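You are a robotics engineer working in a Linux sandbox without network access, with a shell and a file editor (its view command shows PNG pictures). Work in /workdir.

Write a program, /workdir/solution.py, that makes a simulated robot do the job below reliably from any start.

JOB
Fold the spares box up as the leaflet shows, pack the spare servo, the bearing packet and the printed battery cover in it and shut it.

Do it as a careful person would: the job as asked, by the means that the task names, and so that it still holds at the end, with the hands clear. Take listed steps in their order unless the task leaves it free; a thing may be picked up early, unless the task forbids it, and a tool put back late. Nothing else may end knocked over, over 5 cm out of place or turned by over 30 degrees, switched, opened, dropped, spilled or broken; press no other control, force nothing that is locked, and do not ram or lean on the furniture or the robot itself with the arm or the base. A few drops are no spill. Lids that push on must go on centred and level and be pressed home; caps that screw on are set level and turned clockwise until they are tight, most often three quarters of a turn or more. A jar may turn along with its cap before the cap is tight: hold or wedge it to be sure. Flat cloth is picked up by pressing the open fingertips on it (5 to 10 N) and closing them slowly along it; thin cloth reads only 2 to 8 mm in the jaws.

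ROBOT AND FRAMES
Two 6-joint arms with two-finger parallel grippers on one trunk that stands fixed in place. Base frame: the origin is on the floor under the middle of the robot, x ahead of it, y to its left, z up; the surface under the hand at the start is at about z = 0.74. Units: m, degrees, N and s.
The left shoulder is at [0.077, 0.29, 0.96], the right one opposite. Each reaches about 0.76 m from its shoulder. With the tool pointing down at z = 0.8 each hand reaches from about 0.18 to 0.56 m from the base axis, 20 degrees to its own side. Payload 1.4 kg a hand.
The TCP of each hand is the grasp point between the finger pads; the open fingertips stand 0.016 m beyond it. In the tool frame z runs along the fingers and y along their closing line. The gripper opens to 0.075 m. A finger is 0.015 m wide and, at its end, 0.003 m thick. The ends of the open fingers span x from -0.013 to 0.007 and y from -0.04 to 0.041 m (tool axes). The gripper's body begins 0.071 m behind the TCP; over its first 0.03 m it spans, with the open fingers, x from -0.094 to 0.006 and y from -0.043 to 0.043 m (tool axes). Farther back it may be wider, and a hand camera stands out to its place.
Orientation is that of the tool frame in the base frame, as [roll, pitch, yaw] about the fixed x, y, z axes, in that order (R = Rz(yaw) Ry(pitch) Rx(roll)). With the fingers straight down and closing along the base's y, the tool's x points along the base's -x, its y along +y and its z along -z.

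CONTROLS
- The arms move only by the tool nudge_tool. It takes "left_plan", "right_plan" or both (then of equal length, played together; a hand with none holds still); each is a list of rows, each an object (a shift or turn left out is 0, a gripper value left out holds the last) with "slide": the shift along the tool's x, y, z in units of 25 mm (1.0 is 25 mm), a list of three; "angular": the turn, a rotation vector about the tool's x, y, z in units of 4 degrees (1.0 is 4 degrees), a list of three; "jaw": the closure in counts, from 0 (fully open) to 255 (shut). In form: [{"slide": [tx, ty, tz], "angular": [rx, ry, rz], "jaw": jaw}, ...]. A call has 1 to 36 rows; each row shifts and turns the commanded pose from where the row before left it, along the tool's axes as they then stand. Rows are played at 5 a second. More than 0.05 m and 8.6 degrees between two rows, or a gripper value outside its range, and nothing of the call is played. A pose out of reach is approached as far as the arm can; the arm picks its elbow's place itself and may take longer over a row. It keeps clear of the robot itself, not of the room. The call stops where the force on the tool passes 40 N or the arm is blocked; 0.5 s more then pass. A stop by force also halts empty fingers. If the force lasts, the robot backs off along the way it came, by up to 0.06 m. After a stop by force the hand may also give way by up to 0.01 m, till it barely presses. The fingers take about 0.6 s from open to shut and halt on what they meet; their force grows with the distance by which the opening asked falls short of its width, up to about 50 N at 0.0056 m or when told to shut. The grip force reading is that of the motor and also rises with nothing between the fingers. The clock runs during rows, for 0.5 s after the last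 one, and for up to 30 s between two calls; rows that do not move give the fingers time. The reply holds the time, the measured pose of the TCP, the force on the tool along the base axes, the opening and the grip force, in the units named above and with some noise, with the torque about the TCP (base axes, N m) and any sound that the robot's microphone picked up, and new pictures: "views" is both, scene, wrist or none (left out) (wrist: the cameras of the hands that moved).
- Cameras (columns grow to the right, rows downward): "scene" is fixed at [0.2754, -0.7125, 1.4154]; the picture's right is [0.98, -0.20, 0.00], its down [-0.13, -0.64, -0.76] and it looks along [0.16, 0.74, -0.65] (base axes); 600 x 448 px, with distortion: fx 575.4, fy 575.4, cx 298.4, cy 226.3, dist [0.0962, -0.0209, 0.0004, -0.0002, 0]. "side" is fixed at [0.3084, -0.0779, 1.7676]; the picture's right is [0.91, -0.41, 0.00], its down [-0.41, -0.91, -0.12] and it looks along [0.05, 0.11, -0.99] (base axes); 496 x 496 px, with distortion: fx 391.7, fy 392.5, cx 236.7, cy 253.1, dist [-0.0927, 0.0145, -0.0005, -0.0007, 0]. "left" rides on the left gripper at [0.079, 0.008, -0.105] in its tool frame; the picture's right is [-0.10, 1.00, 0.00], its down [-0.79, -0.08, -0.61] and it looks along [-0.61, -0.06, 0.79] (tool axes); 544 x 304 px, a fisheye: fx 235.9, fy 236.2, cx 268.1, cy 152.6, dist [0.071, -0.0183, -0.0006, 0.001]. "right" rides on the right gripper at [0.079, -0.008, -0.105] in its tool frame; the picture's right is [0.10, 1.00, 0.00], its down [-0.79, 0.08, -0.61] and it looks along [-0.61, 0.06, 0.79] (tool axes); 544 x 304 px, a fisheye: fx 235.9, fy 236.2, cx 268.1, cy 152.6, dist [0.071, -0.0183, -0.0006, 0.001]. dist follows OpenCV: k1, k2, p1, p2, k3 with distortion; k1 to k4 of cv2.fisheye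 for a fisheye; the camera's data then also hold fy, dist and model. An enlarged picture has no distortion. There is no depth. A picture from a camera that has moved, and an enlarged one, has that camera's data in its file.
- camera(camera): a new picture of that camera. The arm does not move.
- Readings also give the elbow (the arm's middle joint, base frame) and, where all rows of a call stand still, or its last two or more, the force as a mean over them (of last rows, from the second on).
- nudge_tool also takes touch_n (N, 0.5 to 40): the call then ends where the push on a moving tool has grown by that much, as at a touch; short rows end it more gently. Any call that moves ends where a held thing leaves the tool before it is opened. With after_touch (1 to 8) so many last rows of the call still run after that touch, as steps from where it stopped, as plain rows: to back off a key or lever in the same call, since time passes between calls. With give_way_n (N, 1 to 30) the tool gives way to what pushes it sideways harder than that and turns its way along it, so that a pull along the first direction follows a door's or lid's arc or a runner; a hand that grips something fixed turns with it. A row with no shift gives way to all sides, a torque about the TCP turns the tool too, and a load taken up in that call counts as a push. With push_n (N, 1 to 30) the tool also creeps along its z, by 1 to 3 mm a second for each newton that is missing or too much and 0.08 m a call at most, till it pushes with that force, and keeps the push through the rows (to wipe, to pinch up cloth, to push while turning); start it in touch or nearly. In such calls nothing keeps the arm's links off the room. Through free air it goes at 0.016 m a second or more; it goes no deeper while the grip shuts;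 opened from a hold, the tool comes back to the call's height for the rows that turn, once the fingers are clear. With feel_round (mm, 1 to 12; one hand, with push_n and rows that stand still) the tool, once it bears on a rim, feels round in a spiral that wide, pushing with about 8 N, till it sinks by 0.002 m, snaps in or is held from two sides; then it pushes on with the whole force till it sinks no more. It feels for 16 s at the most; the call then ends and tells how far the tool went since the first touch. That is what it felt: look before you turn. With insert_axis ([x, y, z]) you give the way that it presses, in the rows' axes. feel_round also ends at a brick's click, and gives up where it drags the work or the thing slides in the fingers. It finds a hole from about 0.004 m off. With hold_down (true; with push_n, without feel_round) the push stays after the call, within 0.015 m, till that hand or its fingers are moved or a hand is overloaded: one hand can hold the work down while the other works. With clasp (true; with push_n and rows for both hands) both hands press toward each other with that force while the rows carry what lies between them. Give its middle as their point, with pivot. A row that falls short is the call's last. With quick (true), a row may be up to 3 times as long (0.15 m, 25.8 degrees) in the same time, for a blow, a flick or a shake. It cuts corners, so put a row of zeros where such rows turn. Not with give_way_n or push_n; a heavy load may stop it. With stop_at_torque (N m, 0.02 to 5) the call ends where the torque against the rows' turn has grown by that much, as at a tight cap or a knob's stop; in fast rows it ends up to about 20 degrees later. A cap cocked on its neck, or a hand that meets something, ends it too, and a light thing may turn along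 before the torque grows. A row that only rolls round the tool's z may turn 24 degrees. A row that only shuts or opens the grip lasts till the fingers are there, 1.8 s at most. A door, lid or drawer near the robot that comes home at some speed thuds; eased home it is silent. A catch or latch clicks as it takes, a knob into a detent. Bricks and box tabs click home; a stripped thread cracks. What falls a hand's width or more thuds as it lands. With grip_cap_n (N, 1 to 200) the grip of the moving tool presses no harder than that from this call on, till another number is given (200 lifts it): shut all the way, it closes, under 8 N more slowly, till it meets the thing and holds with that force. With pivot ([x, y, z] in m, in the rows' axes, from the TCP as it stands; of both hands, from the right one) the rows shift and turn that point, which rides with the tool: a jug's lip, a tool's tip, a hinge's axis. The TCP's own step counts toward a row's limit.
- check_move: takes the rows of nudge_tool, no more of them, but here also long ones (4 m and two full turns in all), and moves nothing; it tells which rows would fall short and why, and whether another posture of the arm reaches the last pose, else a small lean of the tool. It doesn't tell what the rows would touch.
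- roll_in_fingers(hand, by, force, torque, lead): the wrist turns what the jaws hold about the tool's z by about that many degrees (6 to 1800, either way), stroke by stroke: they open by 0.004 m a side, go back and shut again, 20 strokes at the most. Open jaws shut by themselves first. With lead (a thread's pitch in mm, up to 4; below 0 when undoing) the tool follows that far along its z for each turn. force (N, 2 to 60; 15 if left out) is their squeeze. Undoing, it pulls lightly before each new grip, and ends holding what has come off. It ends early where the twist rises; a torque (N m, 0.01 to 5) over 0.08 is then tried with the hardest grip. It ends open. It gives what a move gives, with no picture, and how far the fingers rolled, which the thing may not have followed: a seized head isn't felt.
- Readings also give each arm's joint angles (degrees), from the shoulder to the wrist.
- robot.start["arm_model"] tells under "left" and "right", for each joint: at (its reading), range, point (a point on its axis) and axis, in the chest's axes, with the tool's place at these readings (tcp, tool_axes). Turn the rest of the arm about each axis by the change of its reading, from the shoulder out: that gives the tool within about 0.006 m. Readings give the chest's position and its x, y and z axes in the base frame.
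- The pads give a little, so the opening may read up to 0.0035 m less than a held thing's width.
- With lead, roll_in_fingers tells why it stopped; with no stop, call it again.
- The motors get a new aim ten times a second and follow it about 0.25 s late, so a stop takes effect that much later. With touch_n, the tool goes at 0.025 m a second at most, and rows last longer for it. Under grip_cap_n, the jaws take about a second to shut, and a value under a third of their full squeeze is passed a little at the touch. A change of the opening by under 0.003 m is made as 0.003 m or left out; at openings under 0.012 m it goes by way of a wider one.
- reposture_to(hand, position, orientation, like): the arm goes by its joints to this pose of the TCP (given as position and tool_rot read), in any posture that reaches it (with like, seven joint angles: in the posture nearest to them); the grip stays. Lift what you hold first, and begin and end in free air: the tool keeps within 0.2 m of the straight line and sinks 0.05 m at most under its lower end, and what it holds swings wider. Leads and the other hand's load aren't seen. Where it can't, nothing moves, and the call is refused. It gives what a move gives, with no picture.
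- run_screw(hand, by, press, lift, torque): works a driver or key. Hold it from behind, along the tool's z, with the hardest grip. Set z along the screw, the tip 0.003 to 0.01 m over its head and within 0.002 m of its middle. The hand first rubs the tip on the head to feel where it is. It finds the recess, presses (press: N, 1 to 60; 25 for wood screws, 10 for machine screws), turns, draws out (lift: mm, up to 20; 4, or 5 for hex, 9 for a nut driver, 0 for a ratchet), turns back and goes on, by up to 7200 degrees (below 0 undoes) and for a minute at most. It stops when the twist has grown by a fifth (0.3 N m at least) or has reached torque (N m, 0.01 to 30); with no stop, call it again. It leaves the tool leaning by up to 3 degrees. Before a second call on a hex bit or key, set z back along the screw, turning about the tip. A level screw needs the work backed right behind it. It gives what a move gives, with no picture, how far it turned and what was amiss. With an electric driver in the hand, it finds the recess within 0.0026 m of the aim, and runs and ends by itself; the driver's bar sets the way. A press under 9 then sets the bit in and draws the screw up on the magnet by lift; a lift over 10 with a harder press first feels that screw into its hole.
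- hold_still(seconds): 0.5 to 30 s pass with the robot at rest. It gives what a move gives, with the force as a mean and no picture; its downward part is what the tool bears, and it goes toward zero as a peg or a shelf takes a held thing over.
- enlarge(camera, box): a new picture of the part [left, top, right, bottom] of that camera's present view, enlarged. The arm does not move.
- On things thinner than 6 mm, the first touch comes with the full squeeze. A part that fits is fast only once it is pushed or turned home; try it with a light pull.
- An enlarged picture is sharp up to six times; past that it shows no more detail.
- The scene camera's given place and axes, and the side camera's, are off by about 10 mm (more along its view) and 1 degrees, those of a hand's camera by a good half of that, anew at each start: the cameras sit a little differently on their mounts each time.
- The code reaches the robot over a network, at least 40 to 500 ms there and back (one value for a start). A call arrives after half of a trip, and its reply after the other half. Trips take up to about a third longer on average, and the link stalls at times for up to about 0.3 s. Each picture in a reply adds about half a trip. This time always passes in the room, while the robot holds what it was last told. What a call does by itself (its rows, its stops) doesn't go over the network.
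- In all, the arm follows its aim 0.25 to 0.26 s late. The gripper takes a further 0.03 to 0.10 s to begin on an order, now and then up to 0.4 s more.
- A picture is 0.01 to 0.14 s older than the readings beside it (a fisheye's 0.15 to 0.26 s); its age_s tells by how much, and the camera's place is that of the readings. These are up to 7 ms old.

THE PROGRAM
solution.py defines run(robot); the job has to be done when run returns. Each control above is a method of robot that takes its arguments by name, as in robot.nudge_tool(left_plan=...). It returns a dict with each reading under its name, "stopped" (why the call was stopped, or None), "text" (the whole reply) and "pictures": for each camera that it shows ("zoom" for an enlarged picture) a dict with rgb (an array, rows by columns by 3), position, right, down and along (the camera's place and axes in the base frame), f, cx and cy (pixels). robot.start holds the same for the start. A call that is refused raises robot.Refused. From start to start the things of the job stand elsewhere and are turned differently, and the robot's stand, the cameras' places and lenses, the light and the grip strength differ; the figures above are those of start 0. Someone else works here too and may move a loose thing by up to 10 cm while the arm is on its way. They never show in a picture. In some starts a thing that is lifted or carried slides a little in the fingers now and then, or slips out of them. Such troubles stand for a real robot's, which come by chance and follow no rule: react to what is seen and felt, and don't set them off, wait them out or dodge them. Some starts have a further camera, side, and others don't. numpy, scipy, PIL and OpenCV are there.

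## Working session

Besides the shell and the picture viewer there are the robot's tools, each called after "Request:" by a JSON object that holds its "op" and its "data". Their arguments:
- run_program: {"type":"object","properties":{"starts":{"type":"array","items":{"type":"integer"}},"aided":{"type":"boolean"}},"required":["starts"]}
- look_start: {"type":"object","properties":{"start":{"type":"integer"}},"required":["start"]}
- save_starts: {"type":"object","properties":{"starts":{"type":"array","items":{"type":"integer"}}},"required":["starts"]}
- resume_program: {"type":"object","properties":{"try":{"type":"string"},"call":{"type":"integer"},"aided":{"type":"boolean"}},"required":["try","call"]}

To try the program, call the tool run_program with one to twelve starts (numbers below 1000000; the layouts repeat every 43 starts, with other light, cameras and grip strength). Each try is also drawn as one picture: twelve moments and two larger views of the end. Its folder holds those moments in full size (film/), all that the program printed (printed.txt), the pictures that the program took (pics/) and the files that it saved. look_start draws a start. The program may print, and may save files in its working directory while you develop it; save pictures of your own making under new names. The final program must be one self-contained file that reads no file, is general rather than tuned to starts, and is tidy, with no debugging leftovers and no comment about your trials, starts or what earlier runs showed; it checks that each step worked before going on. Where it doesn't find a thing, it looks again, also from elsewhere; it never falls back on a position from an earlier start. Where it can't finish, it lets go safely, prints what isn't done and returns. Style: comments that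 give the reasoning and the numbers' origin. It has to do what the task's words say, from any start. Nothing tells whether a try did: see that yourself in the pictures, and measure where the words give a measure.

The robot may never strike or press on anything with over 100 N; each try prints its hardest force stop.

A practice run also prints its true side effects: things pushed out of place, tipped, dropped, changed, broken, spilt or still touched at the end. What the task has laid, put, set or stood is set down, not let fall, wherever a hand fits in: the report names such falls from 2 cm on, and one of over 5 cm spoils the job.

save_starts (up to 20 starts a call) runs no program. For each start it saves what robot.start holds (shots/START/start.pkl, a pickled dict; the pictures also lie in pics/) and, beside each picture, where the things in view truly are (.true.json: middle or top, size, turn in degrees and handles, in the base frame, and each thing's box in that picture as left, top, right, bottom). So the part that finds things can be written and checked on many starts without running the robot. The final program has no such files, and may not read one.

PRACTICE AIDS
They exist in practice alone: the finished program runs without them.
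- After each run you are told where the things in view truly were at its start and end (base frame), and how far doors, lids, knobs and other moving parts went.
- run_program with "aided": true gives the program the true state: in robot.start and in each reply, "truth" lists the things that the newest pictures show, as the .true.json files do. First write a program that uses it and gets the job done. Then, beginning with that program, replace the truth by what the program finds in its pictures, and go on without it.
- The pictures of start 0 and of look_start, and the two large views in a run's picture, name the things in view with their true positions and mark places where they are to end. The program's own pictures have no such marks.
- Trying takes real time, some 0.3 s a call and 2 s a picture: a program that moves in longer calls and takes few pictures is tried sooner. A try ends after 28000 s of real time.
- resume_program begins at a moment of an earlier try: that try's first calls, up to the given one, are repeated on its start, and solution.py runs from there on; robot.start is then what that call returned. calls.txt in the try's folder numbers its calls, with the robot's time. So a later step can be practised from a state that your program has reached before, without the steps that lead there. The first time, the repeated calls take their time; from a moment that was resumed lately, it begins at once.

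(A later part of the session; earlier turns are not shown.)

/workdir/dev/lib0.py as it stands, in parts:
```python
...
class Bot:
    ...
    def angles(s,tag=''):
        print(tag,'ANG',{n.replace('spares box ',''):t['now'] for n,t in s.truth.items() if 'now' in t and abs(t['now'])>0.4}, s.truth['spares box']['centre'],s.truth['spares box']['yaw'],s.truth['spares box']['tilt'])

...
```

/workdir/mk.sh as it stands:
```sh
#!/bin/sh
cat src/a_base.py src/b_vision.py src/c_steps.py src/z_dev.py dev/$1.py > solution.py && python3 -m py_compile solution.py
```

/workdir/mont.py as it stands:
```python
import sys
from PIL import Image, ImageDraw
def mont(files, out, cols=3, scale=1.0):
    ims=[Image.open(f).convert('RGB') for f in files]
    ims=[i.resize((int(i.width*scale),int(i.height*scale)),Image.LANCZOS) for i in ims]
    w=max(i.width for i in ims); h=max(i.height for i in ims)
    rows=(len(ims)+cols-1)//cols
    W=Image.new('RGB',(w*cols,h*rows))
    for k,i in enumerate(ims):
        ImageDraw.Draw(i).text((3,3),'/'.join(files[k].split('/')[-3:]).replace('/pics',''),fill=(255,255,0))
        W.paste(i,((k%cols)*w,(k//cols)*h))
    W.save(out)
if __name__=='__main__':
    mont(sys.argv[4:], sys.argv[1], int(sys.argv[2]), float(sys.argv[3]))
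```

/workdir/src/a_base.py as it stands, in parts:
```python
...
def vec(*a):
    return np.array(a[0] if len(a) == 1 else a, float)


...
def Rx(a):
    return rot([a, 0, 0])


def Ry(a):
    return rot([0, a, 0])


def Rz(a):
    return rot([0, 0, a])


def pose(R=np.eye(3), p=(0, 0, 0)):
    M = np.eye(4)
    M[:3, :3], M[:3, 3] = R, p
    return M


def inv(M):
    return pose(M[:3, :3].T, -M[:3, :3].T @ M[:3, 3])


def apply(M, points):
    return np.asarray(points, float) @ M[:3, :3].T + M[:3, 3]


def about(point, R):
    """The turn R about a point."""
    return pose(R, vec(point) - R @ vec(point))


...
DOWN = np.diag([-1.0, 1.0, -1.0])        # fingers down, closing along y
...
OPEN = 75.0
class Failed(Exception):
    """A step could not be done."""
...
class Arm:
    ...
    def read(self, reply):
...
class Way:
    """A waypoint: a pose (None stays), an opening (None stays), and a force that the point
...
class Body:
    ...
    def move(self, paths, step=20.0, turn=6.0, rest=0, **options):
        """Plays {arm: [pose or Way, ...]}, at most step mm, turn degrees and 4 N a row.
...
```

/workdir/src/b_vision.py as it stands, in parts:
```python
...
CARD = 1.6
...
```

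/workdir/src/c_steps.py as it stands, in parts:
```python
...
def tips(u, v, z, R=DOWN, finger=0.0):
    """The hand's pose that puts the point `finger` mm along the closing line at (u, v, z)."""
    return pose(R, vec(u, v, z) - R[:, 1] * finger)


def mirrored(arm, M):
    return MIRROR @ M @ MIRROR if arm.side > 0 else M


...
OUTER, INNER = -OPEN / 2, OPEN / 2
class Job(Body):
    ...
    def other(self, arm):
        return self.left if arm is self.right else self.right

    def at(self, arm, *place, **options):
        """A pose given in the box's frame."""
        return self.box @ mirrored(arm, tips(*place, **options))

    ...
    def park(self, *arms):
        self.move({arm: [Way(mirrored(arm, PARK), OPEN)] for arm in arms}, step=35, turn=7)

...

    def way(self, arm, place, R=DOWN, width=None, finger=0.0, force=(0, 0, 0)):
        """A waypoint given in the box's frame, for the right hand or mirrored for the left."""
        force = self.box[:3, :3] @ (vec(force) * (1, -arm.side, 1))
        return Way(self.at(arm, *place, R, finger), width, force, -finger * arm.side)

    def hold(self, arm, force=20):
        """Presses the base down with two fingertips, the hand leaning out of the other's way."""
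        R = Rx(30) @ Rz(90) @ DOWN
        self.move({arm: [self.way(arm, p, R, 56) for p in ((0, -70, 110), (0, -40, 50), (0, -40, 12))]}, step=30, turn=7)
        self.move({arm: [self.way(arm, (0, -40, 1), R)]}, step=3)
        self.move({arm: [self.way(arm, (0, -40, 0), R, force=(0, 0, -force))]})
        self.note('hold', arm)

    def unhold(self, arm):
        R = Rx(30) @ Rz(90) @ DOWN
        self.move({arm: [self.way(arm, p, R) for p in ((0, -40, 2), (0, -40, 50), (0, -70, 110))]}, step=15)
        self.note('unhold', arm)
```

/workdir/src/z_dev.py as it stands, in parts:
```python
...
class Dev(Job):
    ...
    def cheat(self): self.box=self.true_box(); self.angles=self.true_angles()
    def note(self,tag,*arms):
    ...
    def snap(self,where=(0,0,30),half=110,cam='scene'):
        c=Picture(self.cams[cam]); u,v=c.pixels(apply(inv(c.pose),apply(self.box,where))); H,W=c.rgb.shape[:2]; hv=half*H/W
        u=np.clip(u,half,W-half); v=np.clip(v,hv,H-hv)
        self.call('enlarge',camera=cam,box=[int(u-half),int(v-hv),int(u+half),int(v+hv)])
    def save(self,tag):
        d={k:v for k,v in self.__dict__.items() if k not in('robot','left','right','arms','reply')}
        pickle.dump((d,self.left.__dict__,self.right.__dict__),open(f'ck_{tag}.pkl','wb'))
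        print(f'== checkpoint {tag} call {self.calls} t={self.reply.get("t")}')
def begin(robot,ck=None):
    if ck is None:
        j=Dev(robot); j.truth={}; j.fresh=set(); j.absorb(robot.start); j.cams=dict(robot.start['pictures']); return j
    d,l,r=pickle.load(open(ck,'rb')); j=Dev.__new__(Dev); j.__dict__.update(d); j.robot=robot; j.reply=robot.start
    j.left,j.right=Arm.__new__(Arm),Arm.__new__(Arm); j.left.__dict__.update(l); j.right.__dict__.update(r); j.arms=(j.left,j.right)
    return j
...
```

```bash
cd /workdir
python3 - <<'E'
s=open('src/c_steps.py').read()
a=s.index('    def way(self')
s=s[:a]+'''    def way(self, arm, place, R=DOWN, width=None, finger=0.0, force=(0, 0, 0)):
        """A waypoint given in the box's frame, for the right hand or mirrored for the left."""
        force = self.box[:3, :3] @ (vec(force) * (1, -arm.side, 1))
        return Way(self.at(arm, *place, R, finger), width, force, -finger * arm.side)

    def tip(self, arm, finger=0.0):
        """Where a point of the closing line is, in the box's frame as the right hand has it."""
        return apply(mirrored(arm, inv(self.box) @ arm.now), (0, finger, 0))

    def hold(self, arm, u=0, v=-40, lean=0, force=17):
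        """Presses the card down with two fingertips, the hand leaning out of the other's way."""
        R = Ry(-lean) @ Rx(30) @ Rz(90) @ DOWN
        self.move({arm: [self.way(arm, p, R, 56) for p in ((u, v - 30, 110), (u, v, 50), (u, v, 12))]}, step=30, turn=7)
        self.move({arm: [self.way(arm, (u, v, 1), R)]}, step=3)
        self.move({arm: [self.way(arm, (u, v, 0), R, force=(0, 0, -force))]})
        self.note('hold', arm)

    def unhold(self, arm):
        self.move({arm: [pose(p=(0, 0, 2)) @ arm.aim, pose(p=(0, 0, 50)) @ arm.aim,
                         pose(p=(0, 30 * arm.side, 110)) @ arm.aim]}, step=15)

    def fold_up(self, arm, u, hinge, depth, length, most, lean=0):
        """Folds a panel that lies flat, from v = -hinge to depth mm farther out, to `most` degrees."""

        def finger(angle, radius, tilt, along=0.0, across=0.0, down=0.0):
            c, s = np.cos(np.radians(angle)), np.sin(np.radians(angle))
            return self.way(arm, (u, -hinge - radius * c, radius * s), Rx(tilt) @ Ry(-lean) @ DOWN, OPEN, OUTER,
                            (0, along * c + across * s, across * c - along * s - down))

        self.move({arm: [finger(40, depth + 45, 9)]}, step=30, turn=7)
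        for stroke in range(6):
            self.move({arm: [finger(14, depth + 9, 9)]})
            self.move({arm: [finger(0, depth + 5, 9), finger(0, depth + 5, 9, down=4)]}, step=3)
            self.move({arm: [finger(0, depth, 9, along=8, down=4)]}, step=2, rest=1)
            self.move({arm: [finger(a, depth, 9, along=4) for a in (3, 6, 9, 12)]}, rest=1)
            inward = self.tip(arm, OUTER)[1] + hinge + depth
            self.note(f'stroke {inward:.0f}', arm)
            if inward < 11:
                break
        else:
            raise Failed('lift')
        radius = depth - 13
        self.move({arm: [finger(22, depth, 15, along=3), finger(32, depth - 2, 22, along=2)]}, step=6, turn=4)
        self.note('rise', arm)
        arc = [finger(a, radius, 25, across=length * np.radians(0.4 * a + 8) / radius)
               for a in np.linspace(45, most, 9)]
        self.move({arm: arc[:4]}, step=7)
        self.note('arc', arm)
        self.move({arm: arc[4:]}, step=7, rest=2)
        self.note('most', arm)
        self.move({arm: [finger(a, radius + 3, 25) for a in np.linspace(most - 15, 60, 5)] + [finger(55, depth + 45, 25)]}, step=14)
        self.note('folded', arm)

    def fold_ear(self, arm, end):
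        """end: -1 for the front ear, 1 for the back one."""
        wall = -86 - 48 * np.cos(np.radians(self.angles[arm.name + ' side']))

        def jaws(out, width, z=30, outer=wall - 10):
            return self.way(arm, (end * (60 + out), outer, z), DOWN, width, -width / 2)

        self.move({arm: [jaws(38, 0, 90, wall - 25), jaws(38, 0, 30, wall - 25)]}, step=25)
        self.move({arm: [jaws(38, 0), jaws(36, 30)]}, step=6)
        self.note('ear a', arm)
        self.move({arm: [jaws(22, 44), jaws(0, 50)]}, step=6)
        self.note('ear b', arm)
        self.move({arm: [jaws(-15, 46), jaws(-32, 36, outer=wall - 5)]}, step=6)
        self.note('ear c', arm)
        self.move({arm: [jaws(-34, 20, outer=-92), jaws(-34, 2, outer=-89)]}, step=6, rest=4, grip_cap_n=12)
        self.note('ear d', arm)
        self.move({arm: [jaws(-30, 40), jaws(0, 52), jaws(12, 50), jaws(12, 50, 90)]}, step=12)
        self.note('ear', arm)
'''
open('src/c_steps.py','w').write(s)
E
cat > dev/x5.py <<'E'
def experiment(robot):
    j=begin(robot,'/workdir/runs/021_start6/ck_drag.pkl'); L,R=j.arms
    j.cheat(); j.hold(L); j.cheat(); j.fold_up(R,0,86,54,120,152); j.snap(); j.park(R); j.unhold(L); j.park(L)
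    j.cheat(); j.hold(R); j.cheat(); j.fold_up(L,0,86,54,120,152); j.save('sides')
    for e in (-1,1): j.cheat(); j.fold_ear(L,e)
    j.snap(); j.park(L); j.unhold(R); j.park(R); j.cheat(); j.hold(L)
    for e in (-1,1): j.cheat(); j.fold_ear(R,e)
    j.park(R); j.unhold(L); j.park(L); j.snap(); j.note('end'); j.save('ears')
E
./mk.sh x5
```

```text
(no output)
```

Request:
{"op": "resume_program", "data": {"try": "021_start6", "call": 24, "aided": true}}

```text
start 6: the program ran to its end; ended at 224 s after 71 calls; force stops 0; side effects: none; picture: runs/027_start6/film.png
truly, at the start (base frame, m): spares box middle [0.373, 0.037, 0.741], turned -91.0 degrees; spare servo middle [0.334, 0.242, 0.75], turned -49.0 degrees; spares box inside top [0.374, 0.037, 0.742], turned -91.0 degrees; bearing packet middle [0.511, 0.222, 0.749], turned 95.0 degrees; printed battery cover middle [0.392, -0.167, 0.749], turned 151.0 degrees; spares box right front ear middle [0.281, -0.074, 0.741], turned to -0.0 degrees (shut 90.0, open 0.0); spares box left side middle [0.375, 0.15, 0.741], turned to -0.0 degrees (shut 90.0, open 0.0); spares box left front ear middle [0.286, 0.152, 0.741], turned to -0.0 degrees (shut 90.0, open 0.0); spares box right side middle [0.37, -0.076, 0.741], turned to -0.0 degrees (shut 90.0, open 0.0); spares box front wall middle [0.284, 0.039, 0.741], turned to -0.0 degrees (shut 90.0, open 0.0); spares box wall top middle [0.254, 0.04, 0.741], turned to -0.0 degrees (shut 90.0, open 0.0); spares box inner wall middle [0.225, 0.04, 0.741], turned to -0.0 degrees (shut 90.0, open 0.0); spares box left back ear middle [0.464, 0.148, 0.741], turned to 0.0 degrees (shut 90.0, open 0.0); white tray middle [0.465, 0.405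, 0.758], turned -90.0 degrees; spares box right back ear middle [0.459, -0.077, 0.741], turned to 0.0 degrees (shut 90.0, open 0.0); orange plug middle [0.345, -0.262, 0.746], turned -90.0 degrees
truly, at the end (base frame, m): spares box middle [0.379, 0.016, 0.741], turned -90.0 degrees; spare servo middle [0.334, 0.242, 0.75], turned -49.0 degrees; spares box inside top [0.381, 0.016, 0.742], turned -90.0 degrees; bearing packet middle [0.511, 0.222, 0.749], turned 95.0 degrees; printed battery cover middle [0.456, -0.169, 0.749], turned 150.0 degrees; orange plug middle [0.345, -0.262, 0.746], turned -90.0 degrees; yellow plug middle [0.3, -0.382, 0.746], turned -90.0 degrees; red plug middle [0.435, -0.262, 0.746], turned -90.0 degrees; blue plug middle [0.39, -0.382, 0.746], turned -90.0 degrees; spares box left front ear middle [0.291, 0.129, 0.743], turned to 0.1 degrees (shut 90.0, open 0.0); spares box left side middle [0.38, 0.129, 0.743], turned to 5.0 degrees (shut 90.0, open 0.0); spares box right front ear middle [0.29, -0.078, 0.767], turned to 0.7 degrees (shut 90.0, open 0.0); spares box right side middle [0.379, -0.079, 0.767], turned to 72.5 degrees (shut 90.0, open 0.0); white tray middle [0.465, 0.405, 0.758], turned -90.0 degrees; spares box left back ear middle [0.468, 0.128, 0.743], turned to 0.1 degrees (shut 90.0, open 0.0); spares box right back ear middle [0.468, -0.078, 0.767], turned to 1.1 degrees (shut 90.0, open 0.0)
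truly, parts that move: spares box right front ear turns from 90 (shut) to 0 (open) degrees: -0 at the start, -2.3 to 4.9 on the way, 0.7 at the end; spares box left side turns from 90 (shut) to 0 (open) degrees: -0 at the start, -0 to 10.7 on the way, 5 at the end; spares box left front ear turns from 90 (shut) to 0 (open) degrees: -0 at the start, -0 to 0.1 on the way, 0.1 at the end; spares box right side turns from 90 (shut) to 0 (open) degrees: -0 at the start, -0 to 138.6 on the way, 72.5 at the end; spares box front wall turns from 90 (shut) to 0 (open) degrees: -0 at the start, -0.6 to 0.3 on the way, -0 at the end; spares box wall top turns from 90 (shut) to 0 (open) degrees: -0 at the start, -0 to 0.2 on the way, 0.2 at the end; spares box inner wall turns from 90 (shut) to 0 (open) degrees: -0 at the start, -0 to 0.5 on the way, 0.5 at the end; spares box left back ear turns from 90 (shut) to 0 (open) degrees: 0 at the start, 0 to 0.1 on the way, 0.1 at the end
```

```bash
cd /workdir; ./lg; python3 mont.py /tmp/a.png 3 0.6 $(ls -d runs/* | tail -1)/pics/*zoom.png
```

```text
# runs/027_start6
 27 hold        | dbox[0. 0. 0.] z0 t0 | L[-5.3 41.8  1.3] lag[ 5. -2. -1. -1. -1.  0.] w55 g0 F[-2.  1. 21.]
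 32 stroke 17  Rs=1 | dbox[0. 0. 0.] z0 t0 | R[  2.5 -86.1  20.7] lag[ -3. -16.  -4.  -3.   1.  -0.] w75 g0 F[-0. -1. -1.]
 36 stroke 4   Rs=10 | dbox[0. 0. 0.] z0 t0 | R[ -0.6 -98.7  14.6] lag[ 1. -3.  3. -1. -0.  0.] w75 g0 F[ 1. -4. -2.]
 37 rise       Rs=24 | dbox[ 1. -0.  0.] z0 t0 | R[ -1.5 -98.3  35.3] lag[ 1.  3.  6.  1. -0.  0.] w75 g0 F[ 2.  0. -3.]
 38 arc        Rs=77 | dbox[ 1. -0.  0.] z0 t0 | R[ -1.2 -59.2  56.2] lag[0. 4. 0. 2. 0. 0.] w75 g0 F[-2. -3. -1.]
 39 most       Rbe=-2 Rfe=-2 Rs=139 | dbox[ 1. -0.  0.] z0 t0 | R[  1.3 -25.6  35.4] lag[-2. 10. -0.  1. -1.  1.] w74 g0 F[-1. -6.  5.]
 40 folded     Rbe=-1 Rfe=-1 Rs=72 | dbox[ 1. -0.  0.] z0 t0 | R[  -4.1 -110.6   94.7] lag[ 3.  2.  2.  0. -0.  0.] w75 g0 F[ 1.  1. -3.]
 47 hold       Rbe=-1 Rfe=-1 Rs=72 | dbox[0. 1. 0.] z0 t0 | R[ -5.1 -41.7   0.5] lag[ 5.  1. -0.  1. -1. -0.] w55 g0 F[-1. -1. 22.]
 52 stroke 16  Ls=1 Rbe=-1 Rfe=-1 Rs=72 | dbox[0. 0. 0.] z0 t0 | L[-0.5 87.8 18.3] lag[ 1. 14. -1.  3. -0.  0.] w75 g0 F[-1.  0. -2.]
 56 stroke 5   Ls=11 Rbe=-1 Rfe=-1 Rs=72 | dbox[0. 0. 0.] z0 t0 | L[ 0.1 98.  15.7] lag[-0.  4.  1.  1. -0. -0.] w75 g0 F[-1.  4. -2.]
 57 rise       Ls=5 Rbe=-1 Rfe=-1 Rs=72 | dbox[0. 0. 0.] z0 t0 | L[ 0.6 91.3 42. ] lag[-1.  4. -0.  1.  0.  0.] w75 g0 F[ 2. -1. -0.]
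 58 arc        Ls=5 Rbe=-1 Rfe=-1 Rs=72 | dbox[0. 0. 0.] z0 t0 | L[-0.1 46.6 62.3] lag[ 0.  9. -6.  2.  0.  0.] w75 g0 F[-1.  1. -2.]
 59 most       Ls=5 Rbe=-1 Rfe=-1 Rs=72 | dbox[ 1. -0.  0.] z0 t0 | L[ 3.5 24.8 34.1] lag[-5. -9.  1. -1. -0. -1.] w74 g0 F[1. 8. 4.]
 60 folded     Ls=5 Rbe=-1 Rfe=-1 Rs=72 | dbox[ 1. -0.  0.] z0 t0 | L[ -0.8 109.1  97.3] lag[-0. -0. -0. -0. -0. -0.] w75 g0 F[ 0. -0. -2.]
== checkpoint sides call 60 t=138.0
 62 ear a      Ls=5 Rbe=-1 Rfe=-1 Rs=72 | dbox[0. 0. 0.] z0 t0 | L[-96.5 128.3  29.5] lag[ 0.  0.  0. -0. -0.  0.] w30 g0 F[-2.  1.  0.]
 63 ear b      Ls=5 Rbe=-1 Rfe=-1 Rs=72 | dbox[0. 0. 0.] z0 t0 | L[-60.7 118.9  29.6] lag[ 1. -0.  0. -0. -0.  0.] w50 g0 F[-2. -0.  0.]
 64 ear c      Ls=5 Rbe=-1 Rfe=-1 Rs=72 | dbox[0. 0. 0.] z0 t0 | L[-28.2 121.7  29.3] lag[ 0. -1.  1. -0. -0.  0.] w36 g0 F[-4.  1. -0.]
 65 ear d      Ls=5 Rbe=-1 Rfe=-1 Rs=72 | dbox[0. 0. 0.] z0 t0 | L[-29.6  91.   25.7] lag[ 4. -3.  4. -1. -1.  0.] w4 g0 F[ 1.  0. -0.]
 66 ear        Ls=5 Rbe=-1 Rfe=-1 Rs=72 | dbox[0. 0. 0.] z0 t0 | L[-71.5 118.9  90.1] lag[-0. -0. -0. -0.  0.  0.] w49 g0 F[ 0.  0. -1.]
 68 ear a      Ls=5 Rbe=-1 Rfe=-1 Rs=72 | dbox[0. 0. 0.] z0 t0 | L[ 96.9 131.2  29.3] lag[-1. -2.  1. -0.  0. -0.] w30 g0 F[-4.  2.  1.]
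 69 ear b      Ls=5 Rbe=-1 Rfe=-1 Rs=72 | dbox[0. 0. 0.] z0 t0 | L[ 59.  121.3  27.8] lag[ 1. -2.  2. -0. -0. -0.] w50 g0 F[-0.  0. -0.]
 70 ear c      Ls=5 Rbe=-1 Rfe=-1 Rs=72 | dbox[0. 0. 0.] z0 t0 | L[ 28.2 122.3  28.4] lag[-0. -1.  2. -1. -0. -0.] w37 g0 F[ 3. -1.  1.]
 71 ear d      Ls=5 Rbe=-1 Rfe=-1 Rs=72 | dbox[0. 0. 0.] z0 t0 | L[25.  91.1 27.6] lag[ 1. -3.  2. -0. -0.  0.] w2 g0 F[-0. -0. -0.]
 72 ear        Ls=5 Rbe=-1 Rfe=-1 Rs=72 | dbox[0. 0. 0.] z0 t0 | L[ 72.7 121.   88.4] lag[-1. -2.  2. -1. -0.  0.] w52 g0 F[ 2. -1. -0.]
 79 hold       Ls=5 Rbe=-1 Rfe=-1 Rs=72 | dbox[0. 0. 0.] z0 t0 | L[-4.8 41.8  1.4] lag[ 5. -2. -1. -1. -1. -0.] w56 g0 F[-4.  1. 22.]
 81 ear a      Ls=5 Rbe=-1 Rfe=4 Rs=100 | dbox[0. 0. 0.] z0 t0 | R[-100.1  -98.6   28.8] lag[ 4.  3.  1.  1. -1. -0.] w30 g0 F[-2. -1. -0.]
 82 ear b      fr=-1 Ls=5 Rbe=-1 Rfe=5 Rs=109 | dbox[0. 0. 0.] z0 t0 | R[ -82.5 -104.8   30. ] lag[23. 19.  0.  4. -4. -1.] w50 g0 F[-4. -3.  0.]
 83 ear c      Ls=5 Rbe=-1 Rfe=1 Rs=110 | dbox[0. 0. 0.] z0 t0 | R[-41.7 -98.   29.9] lag[14. 10.  0.  2. -3. -0.] w36 g0 F[-5. -3.  1.]
 84 ear d      Ls=5 Rbe=-1 Rfe=1 Rs=93 | dbox[0. 0. 0.] z0 t0 | R[-32.2 -93.6  25.2] lag[ 6.  6.  5.  1. -1. -0.] w0 g10 F[ 2.  1. -1.]
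 85 ear        Ls=5 Rbe=-1 Rfe=1 Rs=72 | dbox[0. 0. 0.] z0 t0 | R[-69.9 -89.   89.7] lag[-2.  3.  0.  1.  1.  0.] w49 g0 F[-0. -1. -1.]
 87 ear a      Ls=5 Rbe=8 Rfe?=1 Rs=94 | dbox[0. 0. 0.] z0 t0 | R[ 96.8 -99.   31.4] lag[-1.  4. -1.  1.  0. -0.] w30 g0 F[-3. -3.  0.]
 88 ear b      bk=-1 Ls=5 lid=1 Rbe=9 Rfe?=1 Rs=102 | dbox[0. 0. 0.] z0 t0 | R[  87.5 -100.7   32.1] lag[-27.  16.  -2.   2.   5.   2.] w49 g0 F[ 8. -1.  0.]
 89 ear c      bk=-1 Ls=5 lid?=1 Rbe=9 Rfe=1 Rs=102 | dbox[0. 0. 0.] z0 t0 | R[ 47.8 -99.1  30.2] lag[-20.  12.  -0.   2.   4.   1.] w36 g0 F[ 5. -1. -0.]
 90 ear d      Ls=5 lid?=1 Rfe=1 Rs=95 | dbox[0. 0. 0.] z0 t0 | R[ 33.  -93.5  29.7] lag[-7.  6.  0.  1.  2.  0.] w11 g0 F[ 5.  0. -1.]
 91 ear        Ls=5 lid?=1 Rbe=1 Rfe=1 Rs=72 | dbox[0. 0. 0.] z0 t0 | R[ 71.3 -91.7  87.9] lag[ 1.  6.  2.  1. -0. -0.] w49 g0 F[ 2.  1. -2.]
 95 end        Ls=5 lid?=1 Rbe=1 Rfe=1 Rs=72 | dbox[0. 0. 0.] z0 t0
== checkpoint ears call 95 t=None
```

View /tmp/a.png

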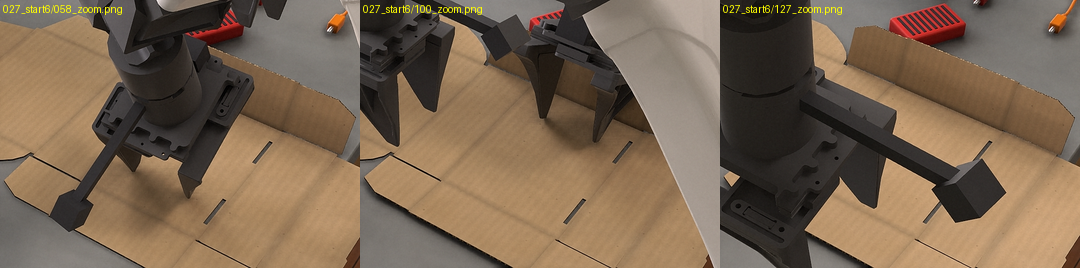

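```bash
cd /workdir; python3 - <<'E'
s=open('src/c_steps.py').read()
s=s.replace('''        self.move({arm: [finger(22, depth, 15, along=3), finger(32, depth - 2, 22, along=2)]}, step=6, turn=4)
        self.note('rise', arm)
''','''        self.move({arm: [finger(16, depth, 20, along=5.5), finger(20, depth, 32, along=5.5)]}, turn=2.5, rest=2)
        self.note('rise', arm)
        self.move({arm: [finger(24, radius, 32, along=2)]}, step=4)
        self.note('under', arm)
''')
s=s.replace("for a in np.linspace(45, most, 9)]","for a in np.linspace(40, most, 9)]")
a=s.index('    def fold_ear(self')
s=s[:a]+'''    def on_wall(self, arm, side, u, z, width=None, R=DOWN, ear=(0, 0), press=0):
        """A waypoint with the jaws astride a side wall that stands at `side` degrees, or astride
        its ear = (end, angle)."""
        M = about((0, -86, CARD / 2), Rx(90 - side)) @ about((59.7 * ear[0], -86, 0), Rz(ear[0] * ear[1])) \\
            @ tips(u, -86, z, R)
        return Way(self.box @ mirrored(arm, M), width, (0, 0, -press))

    def grip_wall(self, arm, u=10, z=20, lean=0, press=12):
        side, R = self.angles[arm.name + ' side'], Ry(-lean) @ DOWN
        self.move({arm: [self.on_wall(arm, side, u, 100, 40, R), self.on_wall(arm, side, u, 65, 40, R)]}, step=30, turn=7)
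        self.move({arm: [self.on_wall(arm, side, u, z, 40, R)]}, step=12)
        self.move({arm: [self.on_wall(arm, side, u, z, 0, R)]}, rest=4, grip_cap_n=200)
        self.move({arm: [self.on_wall(arm, 88, u, z, 0, R), self.on_wall(arm, 88, u, z, 0, R, press=press)]}, turn=5)
        self.note('wall', arm)

    def let_go(self, *arms):
        self.move({arm: [Way(), Way(width=40), Way(width=40), Way(arm.aim @ pose(p=(0, 0, -70)))] for arm in arms}, step=18)

    def turn_ear(self, arm, end, most, R=DOWN, out=45):
        name = f"{arm.name} {'back' if end > 0 else 'front'} ear"
        side, first = self.angles[arm.name + ' side'], self.angles.get(name, 0)

        def jaws(side, angle, z, width):
            return self.on_wall(arm, side, end * (59.7 + out), z, width, R, (end, angle))

        self.move({arm: [jaws(side, first, 95, 36), jaws(side, first, 65, 36)]}, step=30, turn=8)
        self.move({arm: [jaws(side, first, 24, 36)]}, step=12)
        self.move({arm: [jaws(side, first, 24, 0)]}, rest=4, grip_cap_n=200)
        self.note('gripped', arm)
        self.move({arm: [jaws(83, a, 24, 0) for a in np.linspace(first, most, int((most - first) / 6) + 1)]}, turn=7, rest=2)
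        self.note('turned', arm)
        rest = 0.6 * (most - 14)
        self.move({arm: [jaws(80, a, 24, 0) for a in np.linspace(most, rest, int((most - rest) / 7) + 1)]}, turn=8)
        self.move({arm: [jaws(side, rest, 24, 24), jaws(side, rest, 24, 24), jaws(side, rest, 85, 24)]}, step=18)
        self.note('ear', arm)

    def pinch_ear(self, arm, end):
        wall = -86 - 50 * np.cos(np.radians(self.angles[arm.name + ' side']))

        def jaws(inward, width, z=26, outer=wall - 6):
            return self.way(arm, (end * (60 - inward), outer, z), DOWN, width, -width / 2)

        self.move({arm: [jaws(-35, 58, 95), jaws(-35, 58)]}, step=18, turn=8)
        self.move({arm: [jaws(10, 56), jaws(34, 48)]}, step=6)
        self.note('ear c', arm)
        self.move({arm: [jaws(38, 24, outer=-92), jaws(38, 0, outer=-89)]}, step=6, rest=4, grip_cap_n=25)
        self.note('ear d', arm)
        self.move({arm: [jaws(36, 45), jaws(5, 56), jaws(-12, 58), jaws(-12, 58, 90)]}, step=12)
        self.note('ear', arm)
'''
open('src/c_steps.py','w').write(s)
E
cat > dev/x5.py <<'E'
def ears(j,arm):
    j.cheat(); j.turn_ear(arm,-1,65)
    j.cheat(); j.turn_ear(arm,-1,167,Rz(180)@DOWN,42)
    j.cheat(); j.turn_ear(arm,1,135,out=30)
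    j.cheat(); j.pinch_ear(arm,1)
def experiment(robot):
    j=begin(robot,'/workdir/runs/021_start6/ck_drag.pkl'); L,R=j.arms
    j.cheat(); j.hold(L); j.cheat(); j.fold_up(R,0,86,54,120,152); j.park(R); j.unhold(L); j.park(L)
    j.cheat(); j.hold(R); j.cheat(); j.fold_up(L,0,86,54,120,152); j.park(L); j.unhold(R); j.save('sides')
    j.cheat(); j.grip_wall(R); ears(j,L)
    j.snap(); j.let_go(R); j.cheat(); j.grip_wall(L); ears(j,R)
    j.snap(); j.note('end'); j.save('ears')
E
./mk.sh x5
```

```text
(no output)
```

Request:
{"op": "resume_program", "data": {"try": "021_start6", "call": 24, "aided": true}}

```text
start 6: the program ran to its end; ended at 281 s after 94 calls; force stops 0; side effects: spares box left side is still touched; picture: runs/028_start6/film.png
truly, at the start (base frame, m): spares box middle [0.373, 0.037, 0.741], turned -91.0 degrees; spare servo middle [0.334, 0.242, 0.75], turned -49.0 degrees; spares box inside top [0.374, 0.037, 0.742], turned -91.0 degrees; bearing packet middle [0.511, 0.222, 0.749], turned 95.0 degrees; printed battery cover middle [0.392, -0.167, 0.749], turned 151.0 degrees; spares box right front ear middle [0.281, -0.074, 0.741], turned to -0.0 degrees (shut 90.0, open 0.0); spares box left side middle [0.375, 0.15, 0.741], turned to -0.0 degrees (shut 90.0, open 0.0); spares box left front ear middle [0.286, 0.152, 0.741], turned to -0.0 degrees (shut 90.0, open 0.0); spares box right side middle [0.37, -0.076, 0.741], turned to -0.0 degrees (shut 90.0, open 0.0); spares box front wall middle [0.284, 0.039, 0.741], turned to -0.0 degrees (shut 90.0, open 0.0); spares box wall top middle [0.254, 0.04, 0.741], turned to -0.0 degrees (shut 90.0, open 0.0); spares box inner wall middle [0.225, 0.04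, 0.741], turned to -0.0 degrees (shut 90.0, open 0.0); spares box left back ear middle [0.464, 0.148, 0.741], turned to 0.0 degrees (shut 90.0, open 0.0); white tray middle [0.465, 0.405, 0.758], turned -90.0 degrees; spares box right back ear middle [0.459, -0.077, 0.741], turned to 0.0 degrees (shut 90.0, open 0.0); orange plug middle [0.345, -0.262, 0.746], turned -90.0 degrees
truly, at the end (base frame, m): spares box middle [0.382, 0.019, 0.741], turned -91.0 degrees; spare servo middle [0.334, 0.242, 0.75], turned -49.0 degrees; spares box inside top [0.383, 0.019, 0.742], turned -91.0 degrees; bearing packet middle [0.511, 0.222, 0.749], turned 95.0 degrees; printed battery cover middle [0.456, -0.169, 0.749], turned 150.0 degrees; spares box left side middle [0.384, 0.106, 0.768], turned to 88.3 degrees (shut 90.0, open 0.0); spares box right back ear middle [0.464, -0.062, 0.771], turned to 33.0 degrees (shut 90.0, open 0.0); spares box left back ear middle [0.468, 0.09, 0.768], turned to 28.3 degrees (shut 90.0, open 0.0); spares box left front ear middle [0.304, 0.085, 0.768], turned to 49.1 degrees (shut 90.0, open 0.0); spares box right side middle [0.38, -0.075, 0.767], turned to 72.7 degrees (shut 90.0, open 0.0); spares box back wall middle [0.471, 0.017, 0.741], turned to 0.1 degrees (shut 90.0, open 0.0); spares box front wall middle [0.292, 0.021, 0.741], turned to 0.3 degrees (shut 90.0, open 0.0); spares box right lid wing middle [0.557, -0.088, 0.742], turned to 1.2 degrees (shut 90.0, open 0.0); spares box wall top middle [0.263, 0.021, 0.741], turned to -0.0 degrees (shut 90.0, open 0.0); spares box right front ear middle [0.301, -0.052, 0.773], turned to 49.3 degrees (shut 90.0, open 0.0); spares box lid middle [0.556, 0.015, 0.741], turned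 to -0.1 degrees (shut 90.0, open 0.0)
truly, parts that move: spares box right front ear turns from 90 (shut) to 0 (open) degrees: -0 at the start, -3 to 96 on the way, 49.3 at the end; spares box left side turns from 90 (shut) to 0 (open) degrees: -0 at the start, -0 to 139.2 on the way, 88.3 at the end; spares box left front ear turns from 90 (shut) to 0 (open) degrees: -0 at the start, -3.2 to 95.8 on the way, 49.1 at the end; spares box right side turns from 90 (shut) to 0 (open) degrees: -0 at the start, -0 to 139.1 on the way, 72.7 at the end; spares box front wall turns from 90 (shut) to 0 (open) degrees: -0 at the start, -0 to 0.5 on the way, 0.3 at the end; spares box wall top turns from 90 (shut) to 0 (open) degrees: -0 at the start, -0 to -0 on the way, -0 at the end; spares box inner wall turns from 90 (shut) to 0 (open) degrees: -0 at the start, -0 to -0 on the way, -0 at the end; spares box left back ear turns from 90 (shut) to 0 (open) degrees: 0 at the start, -3.2 to 56.1 on the way, 28.3 at the end
```

```bash
cd /workdir; ./lg 200; python3 mont.py /tmp/a.png 3 0.8 $(ls -d runs/* | tail -1)/pics/*zoom.png
```

```text
# runs/028_start6
 27 hold        | dbox[0. 0. 0.] z0 t0 | L[-4.8 41.8  1.3] lag[ 5. -2. -1. -1. -1. -0.] w55 g0 F[-0.  0. 21.]
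 32 stroke 18  Rs=1 | dbox[0. 0. 0.] z0 t0 | R[  3.1 -85.6  20.7] lag[ -3. -16.  -4.  -3.   1.  -1.] w75 g0 F[-1. -1.  0.]
 36 stroke 4   Rs=9 | dbox[0. 0. 0.] z0 t0 | R[ -1.3 -98.8  14. ] lag[ 1. -3.  3. -1. -0.  0.] w75 g0 F[ 0. -4. -2.]
 37 rise       Rs=16 | dbox[0. 0. 0.] z0 t0 | R[  -2.  -102.3   34.5] lag[ 2. -3.  4. -0.  0. -0.] w75 g0 F[ 2. -2. -1.]
 38 under      Rs=15 | dbox[0. 0. 0.] z0 t0 | R[  -2.1 -101.3   30.5] lag[ 2. 10.  6.  2. -0.  0.] w75 g0 F[-1. -5.  0.]
 39 arc        Rs=75 | dbox[0. 0. 0.] z0 t0 | R[ -2.  -60.9  57.2] lag[ 2.  3. -1.  1.  0.  0.] w75 g0 F[-2. -2. -0.]
 40 most       Rbe=-3 Rfe=-3 Rs=139 | dbox[ 1. -0.  0.] z0 t0 | R[  1.9 -25.5  35.2] lag[-3. 10. -0.  1. -1.  2.] w74 g0 F[-2. -8.  6.]
 41 folded     Rbe=-1 Rfe=-1 Rs=72 | dbox[ 1. -0.  0.] z0 t0 | R[  -4.  -110.5   96.3] lag[ 3.  2.  1.  0. -0. -0.] w75 g0 F[ 0.  1. -2.]
 47 hold       Rbe=-1 Rfe=-1 Rs=72 | dbox[0. 1. 0.] z0 t0 | R[ -4.2 -44.3   0.6] lag[ 4.  3. -1.  1. -1.  0.] w55 g0 F[-1. -1. 20.]
 52 stroke 16  Ls=1 Rbe=-1 Rfe=-1 Rs=72 | dbox[0. 0. 0.] z0 t0 | L[ 4.5 87.5 20.4] lag[-4. 14. -3.  3.  1.  0.] w75 g0 F[ 1.  0. -1.]
 56 stroke 5   Ls=10 Rbe=-1 Rfe=-1 Rs=72 | dbox[0. 0. 0.] z0 t0 | L[-0.4 98.3 15.6] lag[ 0.  3.  2.  1. -1. -0.] w75 g0 F[ 0.  2. -2.]
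 57 rise       Ls=17 Rbe=-1 Rfe=-1 Rs=72 | dbox[0. 0. 0.] z0 t0 | L[ -1.4 101.6  35.4] lag[1. 3. 3. 1. 0. 1.] w75 g1 F[ 2.  2. -3.]
 58 under      Ls=15 Rbe=-1 Rfe=-1 Rs=72 | dbox[0. 0. 0.] z0 t0 | L[ -1.2 100.9  31.2] lag[ 1. -9.  5. -2. -0. -0.] w75 g0 F[-3.  5.  0.]
 59 arc        Ls=76 Rbe=-1 Rfe=-1 Rs=72 | dbox[0. 0. 0.] z0 t0 | L[-0.7 59.8 57.7] lag[ 1. -2. -1. -1. -0. -0.] w75 g0 F[-0.  2. -1.]
 60 most       Lbe=-3 Lfe=-3 Ls=139 Rbe=-1 Rfe=-1 Rs=72 | dbox[ 1. -1.  0.] z0 t0 | L[ 2.8 25.2 36.3] lag[-4. -8. -1. -1. -0. -1.] w74 g0 F[-1.  5.  5.]
 61 folded     Lbe=-1 Lfe=-1 Ls=72 Rbe=-1 Rfe=-1 Rs=72 | dbox[ 1. -1.  0.] z0 t0 | L[  0.5 110.1  97.5] lag[-2. -0. -1.  0. -0. -0.] w75 g0 F[ 0.  1. -1.]
== checkpoint sides call 63 t=147.9
 67 wall       Lbe?=-1 Lfe?=-1 Ls=72 Rbe=-1 Rfe=-1 Rs=88 | dbox[-0.  -1.  -0.3] z0 t0 | R[  7.6 -86.4  17.2] lag[ 3.  1.  3.  0. -0.  0.] w1 g52 F[-2. -2. 12.]
 70 gripped    Lbe?=-1 Lfe=-1 Ls=72 Rbe=-1 Rfe=-1 Rs=88 | dbox[0. 0. 0.] z0 t0 | L[-106.6   92.3   22.7] lag[ 2.  1. -0.  0. -1. -0.] w1 g52 F[ 1. -0.  4.]
 71 turned     Lbe=-1 Lfe=65 Ls=83 Rbe=-1 Rfe=-1 Rs=88 | dbox[0. 0. 0.] z0 t0 | L[-79.4  47.6  29.1] lag[ 1.  1. -0.  0. -0.  0.] w1 g52 F[-1.  2.  2.]
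 73 ear        Lbe?=-1 Lfe=31 Ls=73 Rbe=-1 Rfe=-1 Rs=88 | dbox[0. 0. 0.] z0 t0 | L[-96.7  90.6  89.1] lag[-2. -1. -1.  0. -0.  0.] w24 g0 F[-1.  1. -2.]
 76 gripped    Lbe=-1 Lfe=31 Ls=72 Rbe=-1 Rfe=-1 Rs=88 | dbox[0. 0. 0.] z0 t0 | L[-95.7  71.7  28.9] lag[-0.  1.  0.  0. -0.  0.] w1 g52 F[1. 1. 1.]
   NOTE 77 None ['left hand out of reach, approached as far as the arm can: row 14 (row 14: the arm would meet the other arm; short by 0.004 m and 6.0 degrees)']
 77 turned     Lbe=-1 Lfe=96 Ls=83 Rbe=-1 Rfe=-1 Rs=88 | dbox[0. 0. 0.] z0 t0 | L[-54.3  47.   29.1] lag[0. 0. 0. 0. 0. 0.] w1 g52 F[-0.  1. -0.]
   NOTE 78 None ['left hand out of reach, approached as far as the arm can: row 1 (row 1: the arm would meet the other arm; short by 0.008 m and 8.0 degrees)']
 79 ear        Lbe=-1 Lfe=50 Ls=63 Rbe=-1 Rfe=-1 Rs=88 | dbox[0. 0. 0.] z0 t0 | L[-59.3  72.   92.7] lag[ 1. -1.  1. -1. -1. -1.] w24 g0 F[ 0. -0. -0.]
 82 gripped    Lbe=-3 Lfe=50 Ls=62 Rbe=-1 Rfe=-1 Rs=88 | dbox[0. 0. 0.] z0 t0 | L[84.5 94.5 15.8] lag[ 5.  2.  5.  1. -2. -1.] w1 g52 F[ 0. -0.  2.]
   NOTE 83 None ['left hand out of reach, approached as far as the arm can: row 13 (row 13: the arm would meet the other arm; short by 0.002 m and 3.0 degrees)']
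 83 turned     Lbe=56 Lfe=50 Ls=82 Rbe=-1 Rfe=-1 Rs=88 | dbox[ 1.  -0.  -0.5] z0 t0 | L[74.8 66.2 23.5] lag[0. 0. 0. 0. 0. 0.] w1 g53 F[ 2. -1. -0.]
   NOTE 84 None ['left hand out of reach, approached as far as the arm can: row 1 (row 1: the arm would meet the other arm; short by 0.007 m and 8.0 degrees)']
 85 ear        Lbe=28 Lfe=49 Ls=63 Rbe=-1 Rfe=-1 Rw=1 Rs=88 | dbox[ 1.  -0.  -0.5] z0 t0 | L[66.1 98.8 90.8] lag[ 1.  0. -2. -0.  0.  0.] w24 g0 F[ 0. -0. -1.]
 87 ear c      Lbe=28 Lfe=49 Ls=63 Rbe=-1 Rfe=-1 Rw=1 Rs=88 | dbox[0. 0. 0.] z0 t0 | L[23.2 92.5 25.9] lag[ 3. -2.  0. -0.  0.  0.] w48 g0 F[ 4. -1. -1.]
 88 ear d      Lbe=28 Lfe=49 Ls=89 Rbe=-1 Rfe=-1 Rw=1 Rs=88 | dbox[ 0.   1.  -0.3] z0 t0 | L[19.7 87.3 26.1] lag[ 2.  1. -0.  0.  0.  0.] w1 g38 F[-2. -1.  0.]
 89 ear        Lbe=28 Lfe=49 Ls=73 Rbe=-1 Rfe=-1 Rw?=1 Rs=88 | dbox[ 1.   2.  -0.3] z0 t0 | L[68.3 86.7 90.2] lag[ 2. -3. -0. -0.  0.  1.] w56 g0 F[-1. -1. -0.]
 95 wall       Lbe=28 Lfe=49 Ls=88 Rbe=-1 Rfe=-1 Rw?=1 Rs=72 | dbox[ 1.   3.  -0.8] z0 t0 | L[ 6.7 85.4 20.1] lag[ 1. -2. -0. -0.  0.  0.] w1 g52 F[0. 1. 9.]
 98 gripped    Lbe=28 Lfe=49 Ls=88 Rbe?=-1 Rw?=1 Rs=72 | dbox[-1.   0.   0.5] z0 t0 | R[-107.6  -92.8   21.1] lag[ 3. -0.  2. -0. -0. -0.] w1 g51 F[-0.  1.  3.]
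 99 turned     Lbe=28 Lfe=49 Ls=88 Rbe=-1 Rfe=65 Rw?=1 Rs=83 | dbox[0.  0.  0.8] z0 t0 | R[-80.2 -45.7  27.8] lag[ 1. -2.  1. -0. -0. -0.] w1 g52 F[-1. -2. -0.]
101 ear        Lbe=28 Lfe=49 Ls=88 Rbe?=-1 Rfe=31 Rw?=1 Rs=72 | dbox[0.  0.  0.8] z0 t0 | R[-98.8 -88.8  88.9] lag[-1. -0. -1. -0.  0.  0.] w24 g0 F[ 0. -0. -2.]
104 gripped    Lbe=28 Lfe=49 Ls=88 Rbe=-1 Rfe=31 Rw?=1 Rs=72 | dbox[0. 0. 0.] z0 t0 | R[-96.5 -71.4  27.7] lag[ 1. -1.  2. -0.  0. -0.] w1 g51 F[ 1. -1.  2.]
   NOTE 105 None ['right hand out of reach, approached as far as the arm can: row 14 (row 14: the arm would meet the other arm; short by 0.005 m and 6.0 degrees)']
105 turned     Lbe=28 Lfe=49 Ls=89 Rbe=-1 Rfe=96 Rw?=1 Rs=82 | dbox[0. 0. 0.] z1 t0 | R[-54.5 -46.8  27.7] lag[0. 0. 0. 0. 0. 0.] w1 g52 F[-2. -2. -0.]
   NOTE 106 None ['right hand out of reach, approached as far as the arm can: row 1 (row 1: the arm would meet the other arm; short by 0.007 m and 8.0 degrees)']
107 ear        Lbe=28 Lfe=49 Ls=88 Rbe=-1 Rfe=50 Rw?=1 Rs=62 | dbox[0. 0. 0.] z0 t0 | R[-58.7 -73.9  90.4] lag[ 0.  2.  3.  1. -2.  1.] w24 g0 F[ 2.  1. -2.]
110 gripped    Lbe=28 Lfe=49 Ls=88 Rbe=-3 Rfe=50 Rw=1 Rs=61 | dbox[-1.  -1.  -0.8] z0 t0 | R[ 86.9 -94.8  16.4] lag[ 5. -1.  5. -1. -2.  1.] w1 g52 F[-2. -0.  2.]
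   NOTE 111 None ['right hand out of reach, approached as far as the arm can: row 16 (row 16: the arm would meet the other arm; short by 0.003 m and 5.0 degrees)']
111 turned     Lbe=28 Lfe=49 Ls=88 Rbe=67 Rfe=50 Rw=1 Rs=82 | dbox[-0. -1.  0.] z0 t0 | R[ 71.8 -63.   25.1] lag[0. 0. 0. 0. 0. 0.] w1 g52 F[5. 4. 1.]
   NOTE 112 None ['right hand out of reach, approached as far as the arm can: row 1 (row 1: the arm would meet the other arm; short by 0.006 m and 8.0 degrees)']
113 ear        Lbe=28 Lfe=49 Lw=1 Ls=88 Rbe=33 Rfe=49 Rw=1 Rs=65 | dbox[-0. -1.  0.] z0 t0 | R[  65.6 -100.7   89.3] lag[ 3.  1. -1.  1. -0. -1.] w25 g0 F[-0.  0. -2.]
115 ear c      Lbe=28 Lfe=49 Lw=1 Ls=88 Rbe=33 Rfe=49 Rw=1 Rs=65 | dbox[0. 0. 0.] z0 t0 | R[ 24.6 -91.2  25.2] lag[ 1.  2.  1.  1.  0. -1.] w47 g0 F[ 1.  1. -2.]
116 ear d      Lbe=28 Lfe=49 Lw=1 Ls=88 Rbe=33 Rfe=49 Rw=1 Rs=89 | dbox[0. 0. 0.] z0 t0 | R[ 20.5 -88.1  24.6] lag[ 1. -1.  1. -0.  0. -1.] w1 g52 F[-2.  0. -0.]
117 ear        Lbe=28 Lfe=49 Lw?=1 Ls=88 Rbe=33 Rfe=49 Rw=1 Rs=73 | dbox[0. 0. 0.] z0 t0 | R[ 70.6 -86.9  89.3] lag[ 1.  3.  1.  1. -0. -1.] w59 g0 F[ 2.  2. -1.]
118 end        Lbe=28 Lfe=49 Lw?=1 Ls=88 Rbe=33 Rfe=49 Rw=1 Rs=73 | dbox[0. 0. 0.] z0 t0
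== checkpoint ears call 118 t=None
```

View /tmp/a.png

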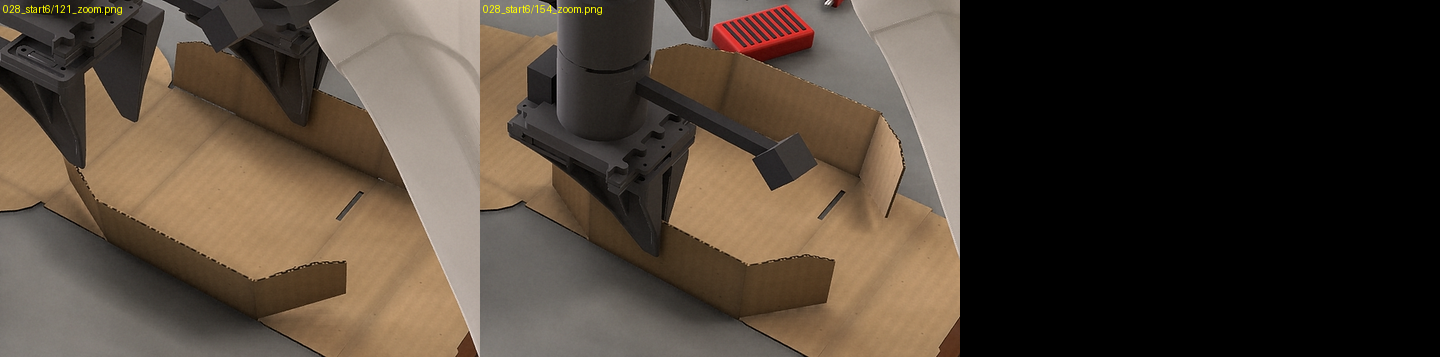

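```bash
cd /workdir; python3 - <<'E'
s=open('src/c_steps.py').read()
s=s.replace("def hold(self, arm, u=0, v=-40, lean=0, force=17):","def hold(self, arm, u=0, v=-40, lean=0, force=17, width=56):")
s=s.replace("self.way(arm, p, R, 56)","self.way(arm, p, R, width)")
s=s.replace('''        self.move({arm: [finger(16, depth, 20, along=5.5), finger(20, depth, 32, along=5.5)]}, turn=2.5, rest=2)
        self.note('rise', arm)
        self.move({arm: [finger(24, radius, 32, along=2)]}, step=4)
        self.note('under', arm)
''','''        self.move({arm: [finger(a, depth, 9 + 0.6 * (a - 12), along=5.5) for a in range(14, 41, 2)]})
        self.note('rise', arm)
''')
s=s.replace("for a in np.linspace(40, most, 9)]","for a in np.linspace(55, most, 9)]")
open('src/c_steps.py','w').write(s)
E
cat > dev/x6.py <<'E'
def experiment(robot):
    j=begin(robot,'/workdir/runs/028_start6/ck_sides.pkl'); L,R=j.arms
    for arm in (L,R):
        o=j.other(arm); j.cheat(); j.hold(o,-88,width=30)
        j.cheat(); j.turn_ear(arm,1,120,out=30)
        j.cheat(); j.pinch_ear(arm,1)
        j.park(arm); j.unhold(o); j.park(o)
    j.save('back')
    for arm in (R,L):
        o=j.other(arm); j.cheat(); j.hold(o,98,width=30)
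        j.cheat(); j.turn_ear(arm,-1,65)
        j.cheat(); j.turn_ear(arm,-1,167,Rz(180)@DOWN,42)
        j.park(arm); j.unhold(o); j.park(o)
    j.snap(); j.note('end'); j.save('ears')
E
./mk.sh x6
```

```text
(no output)
```

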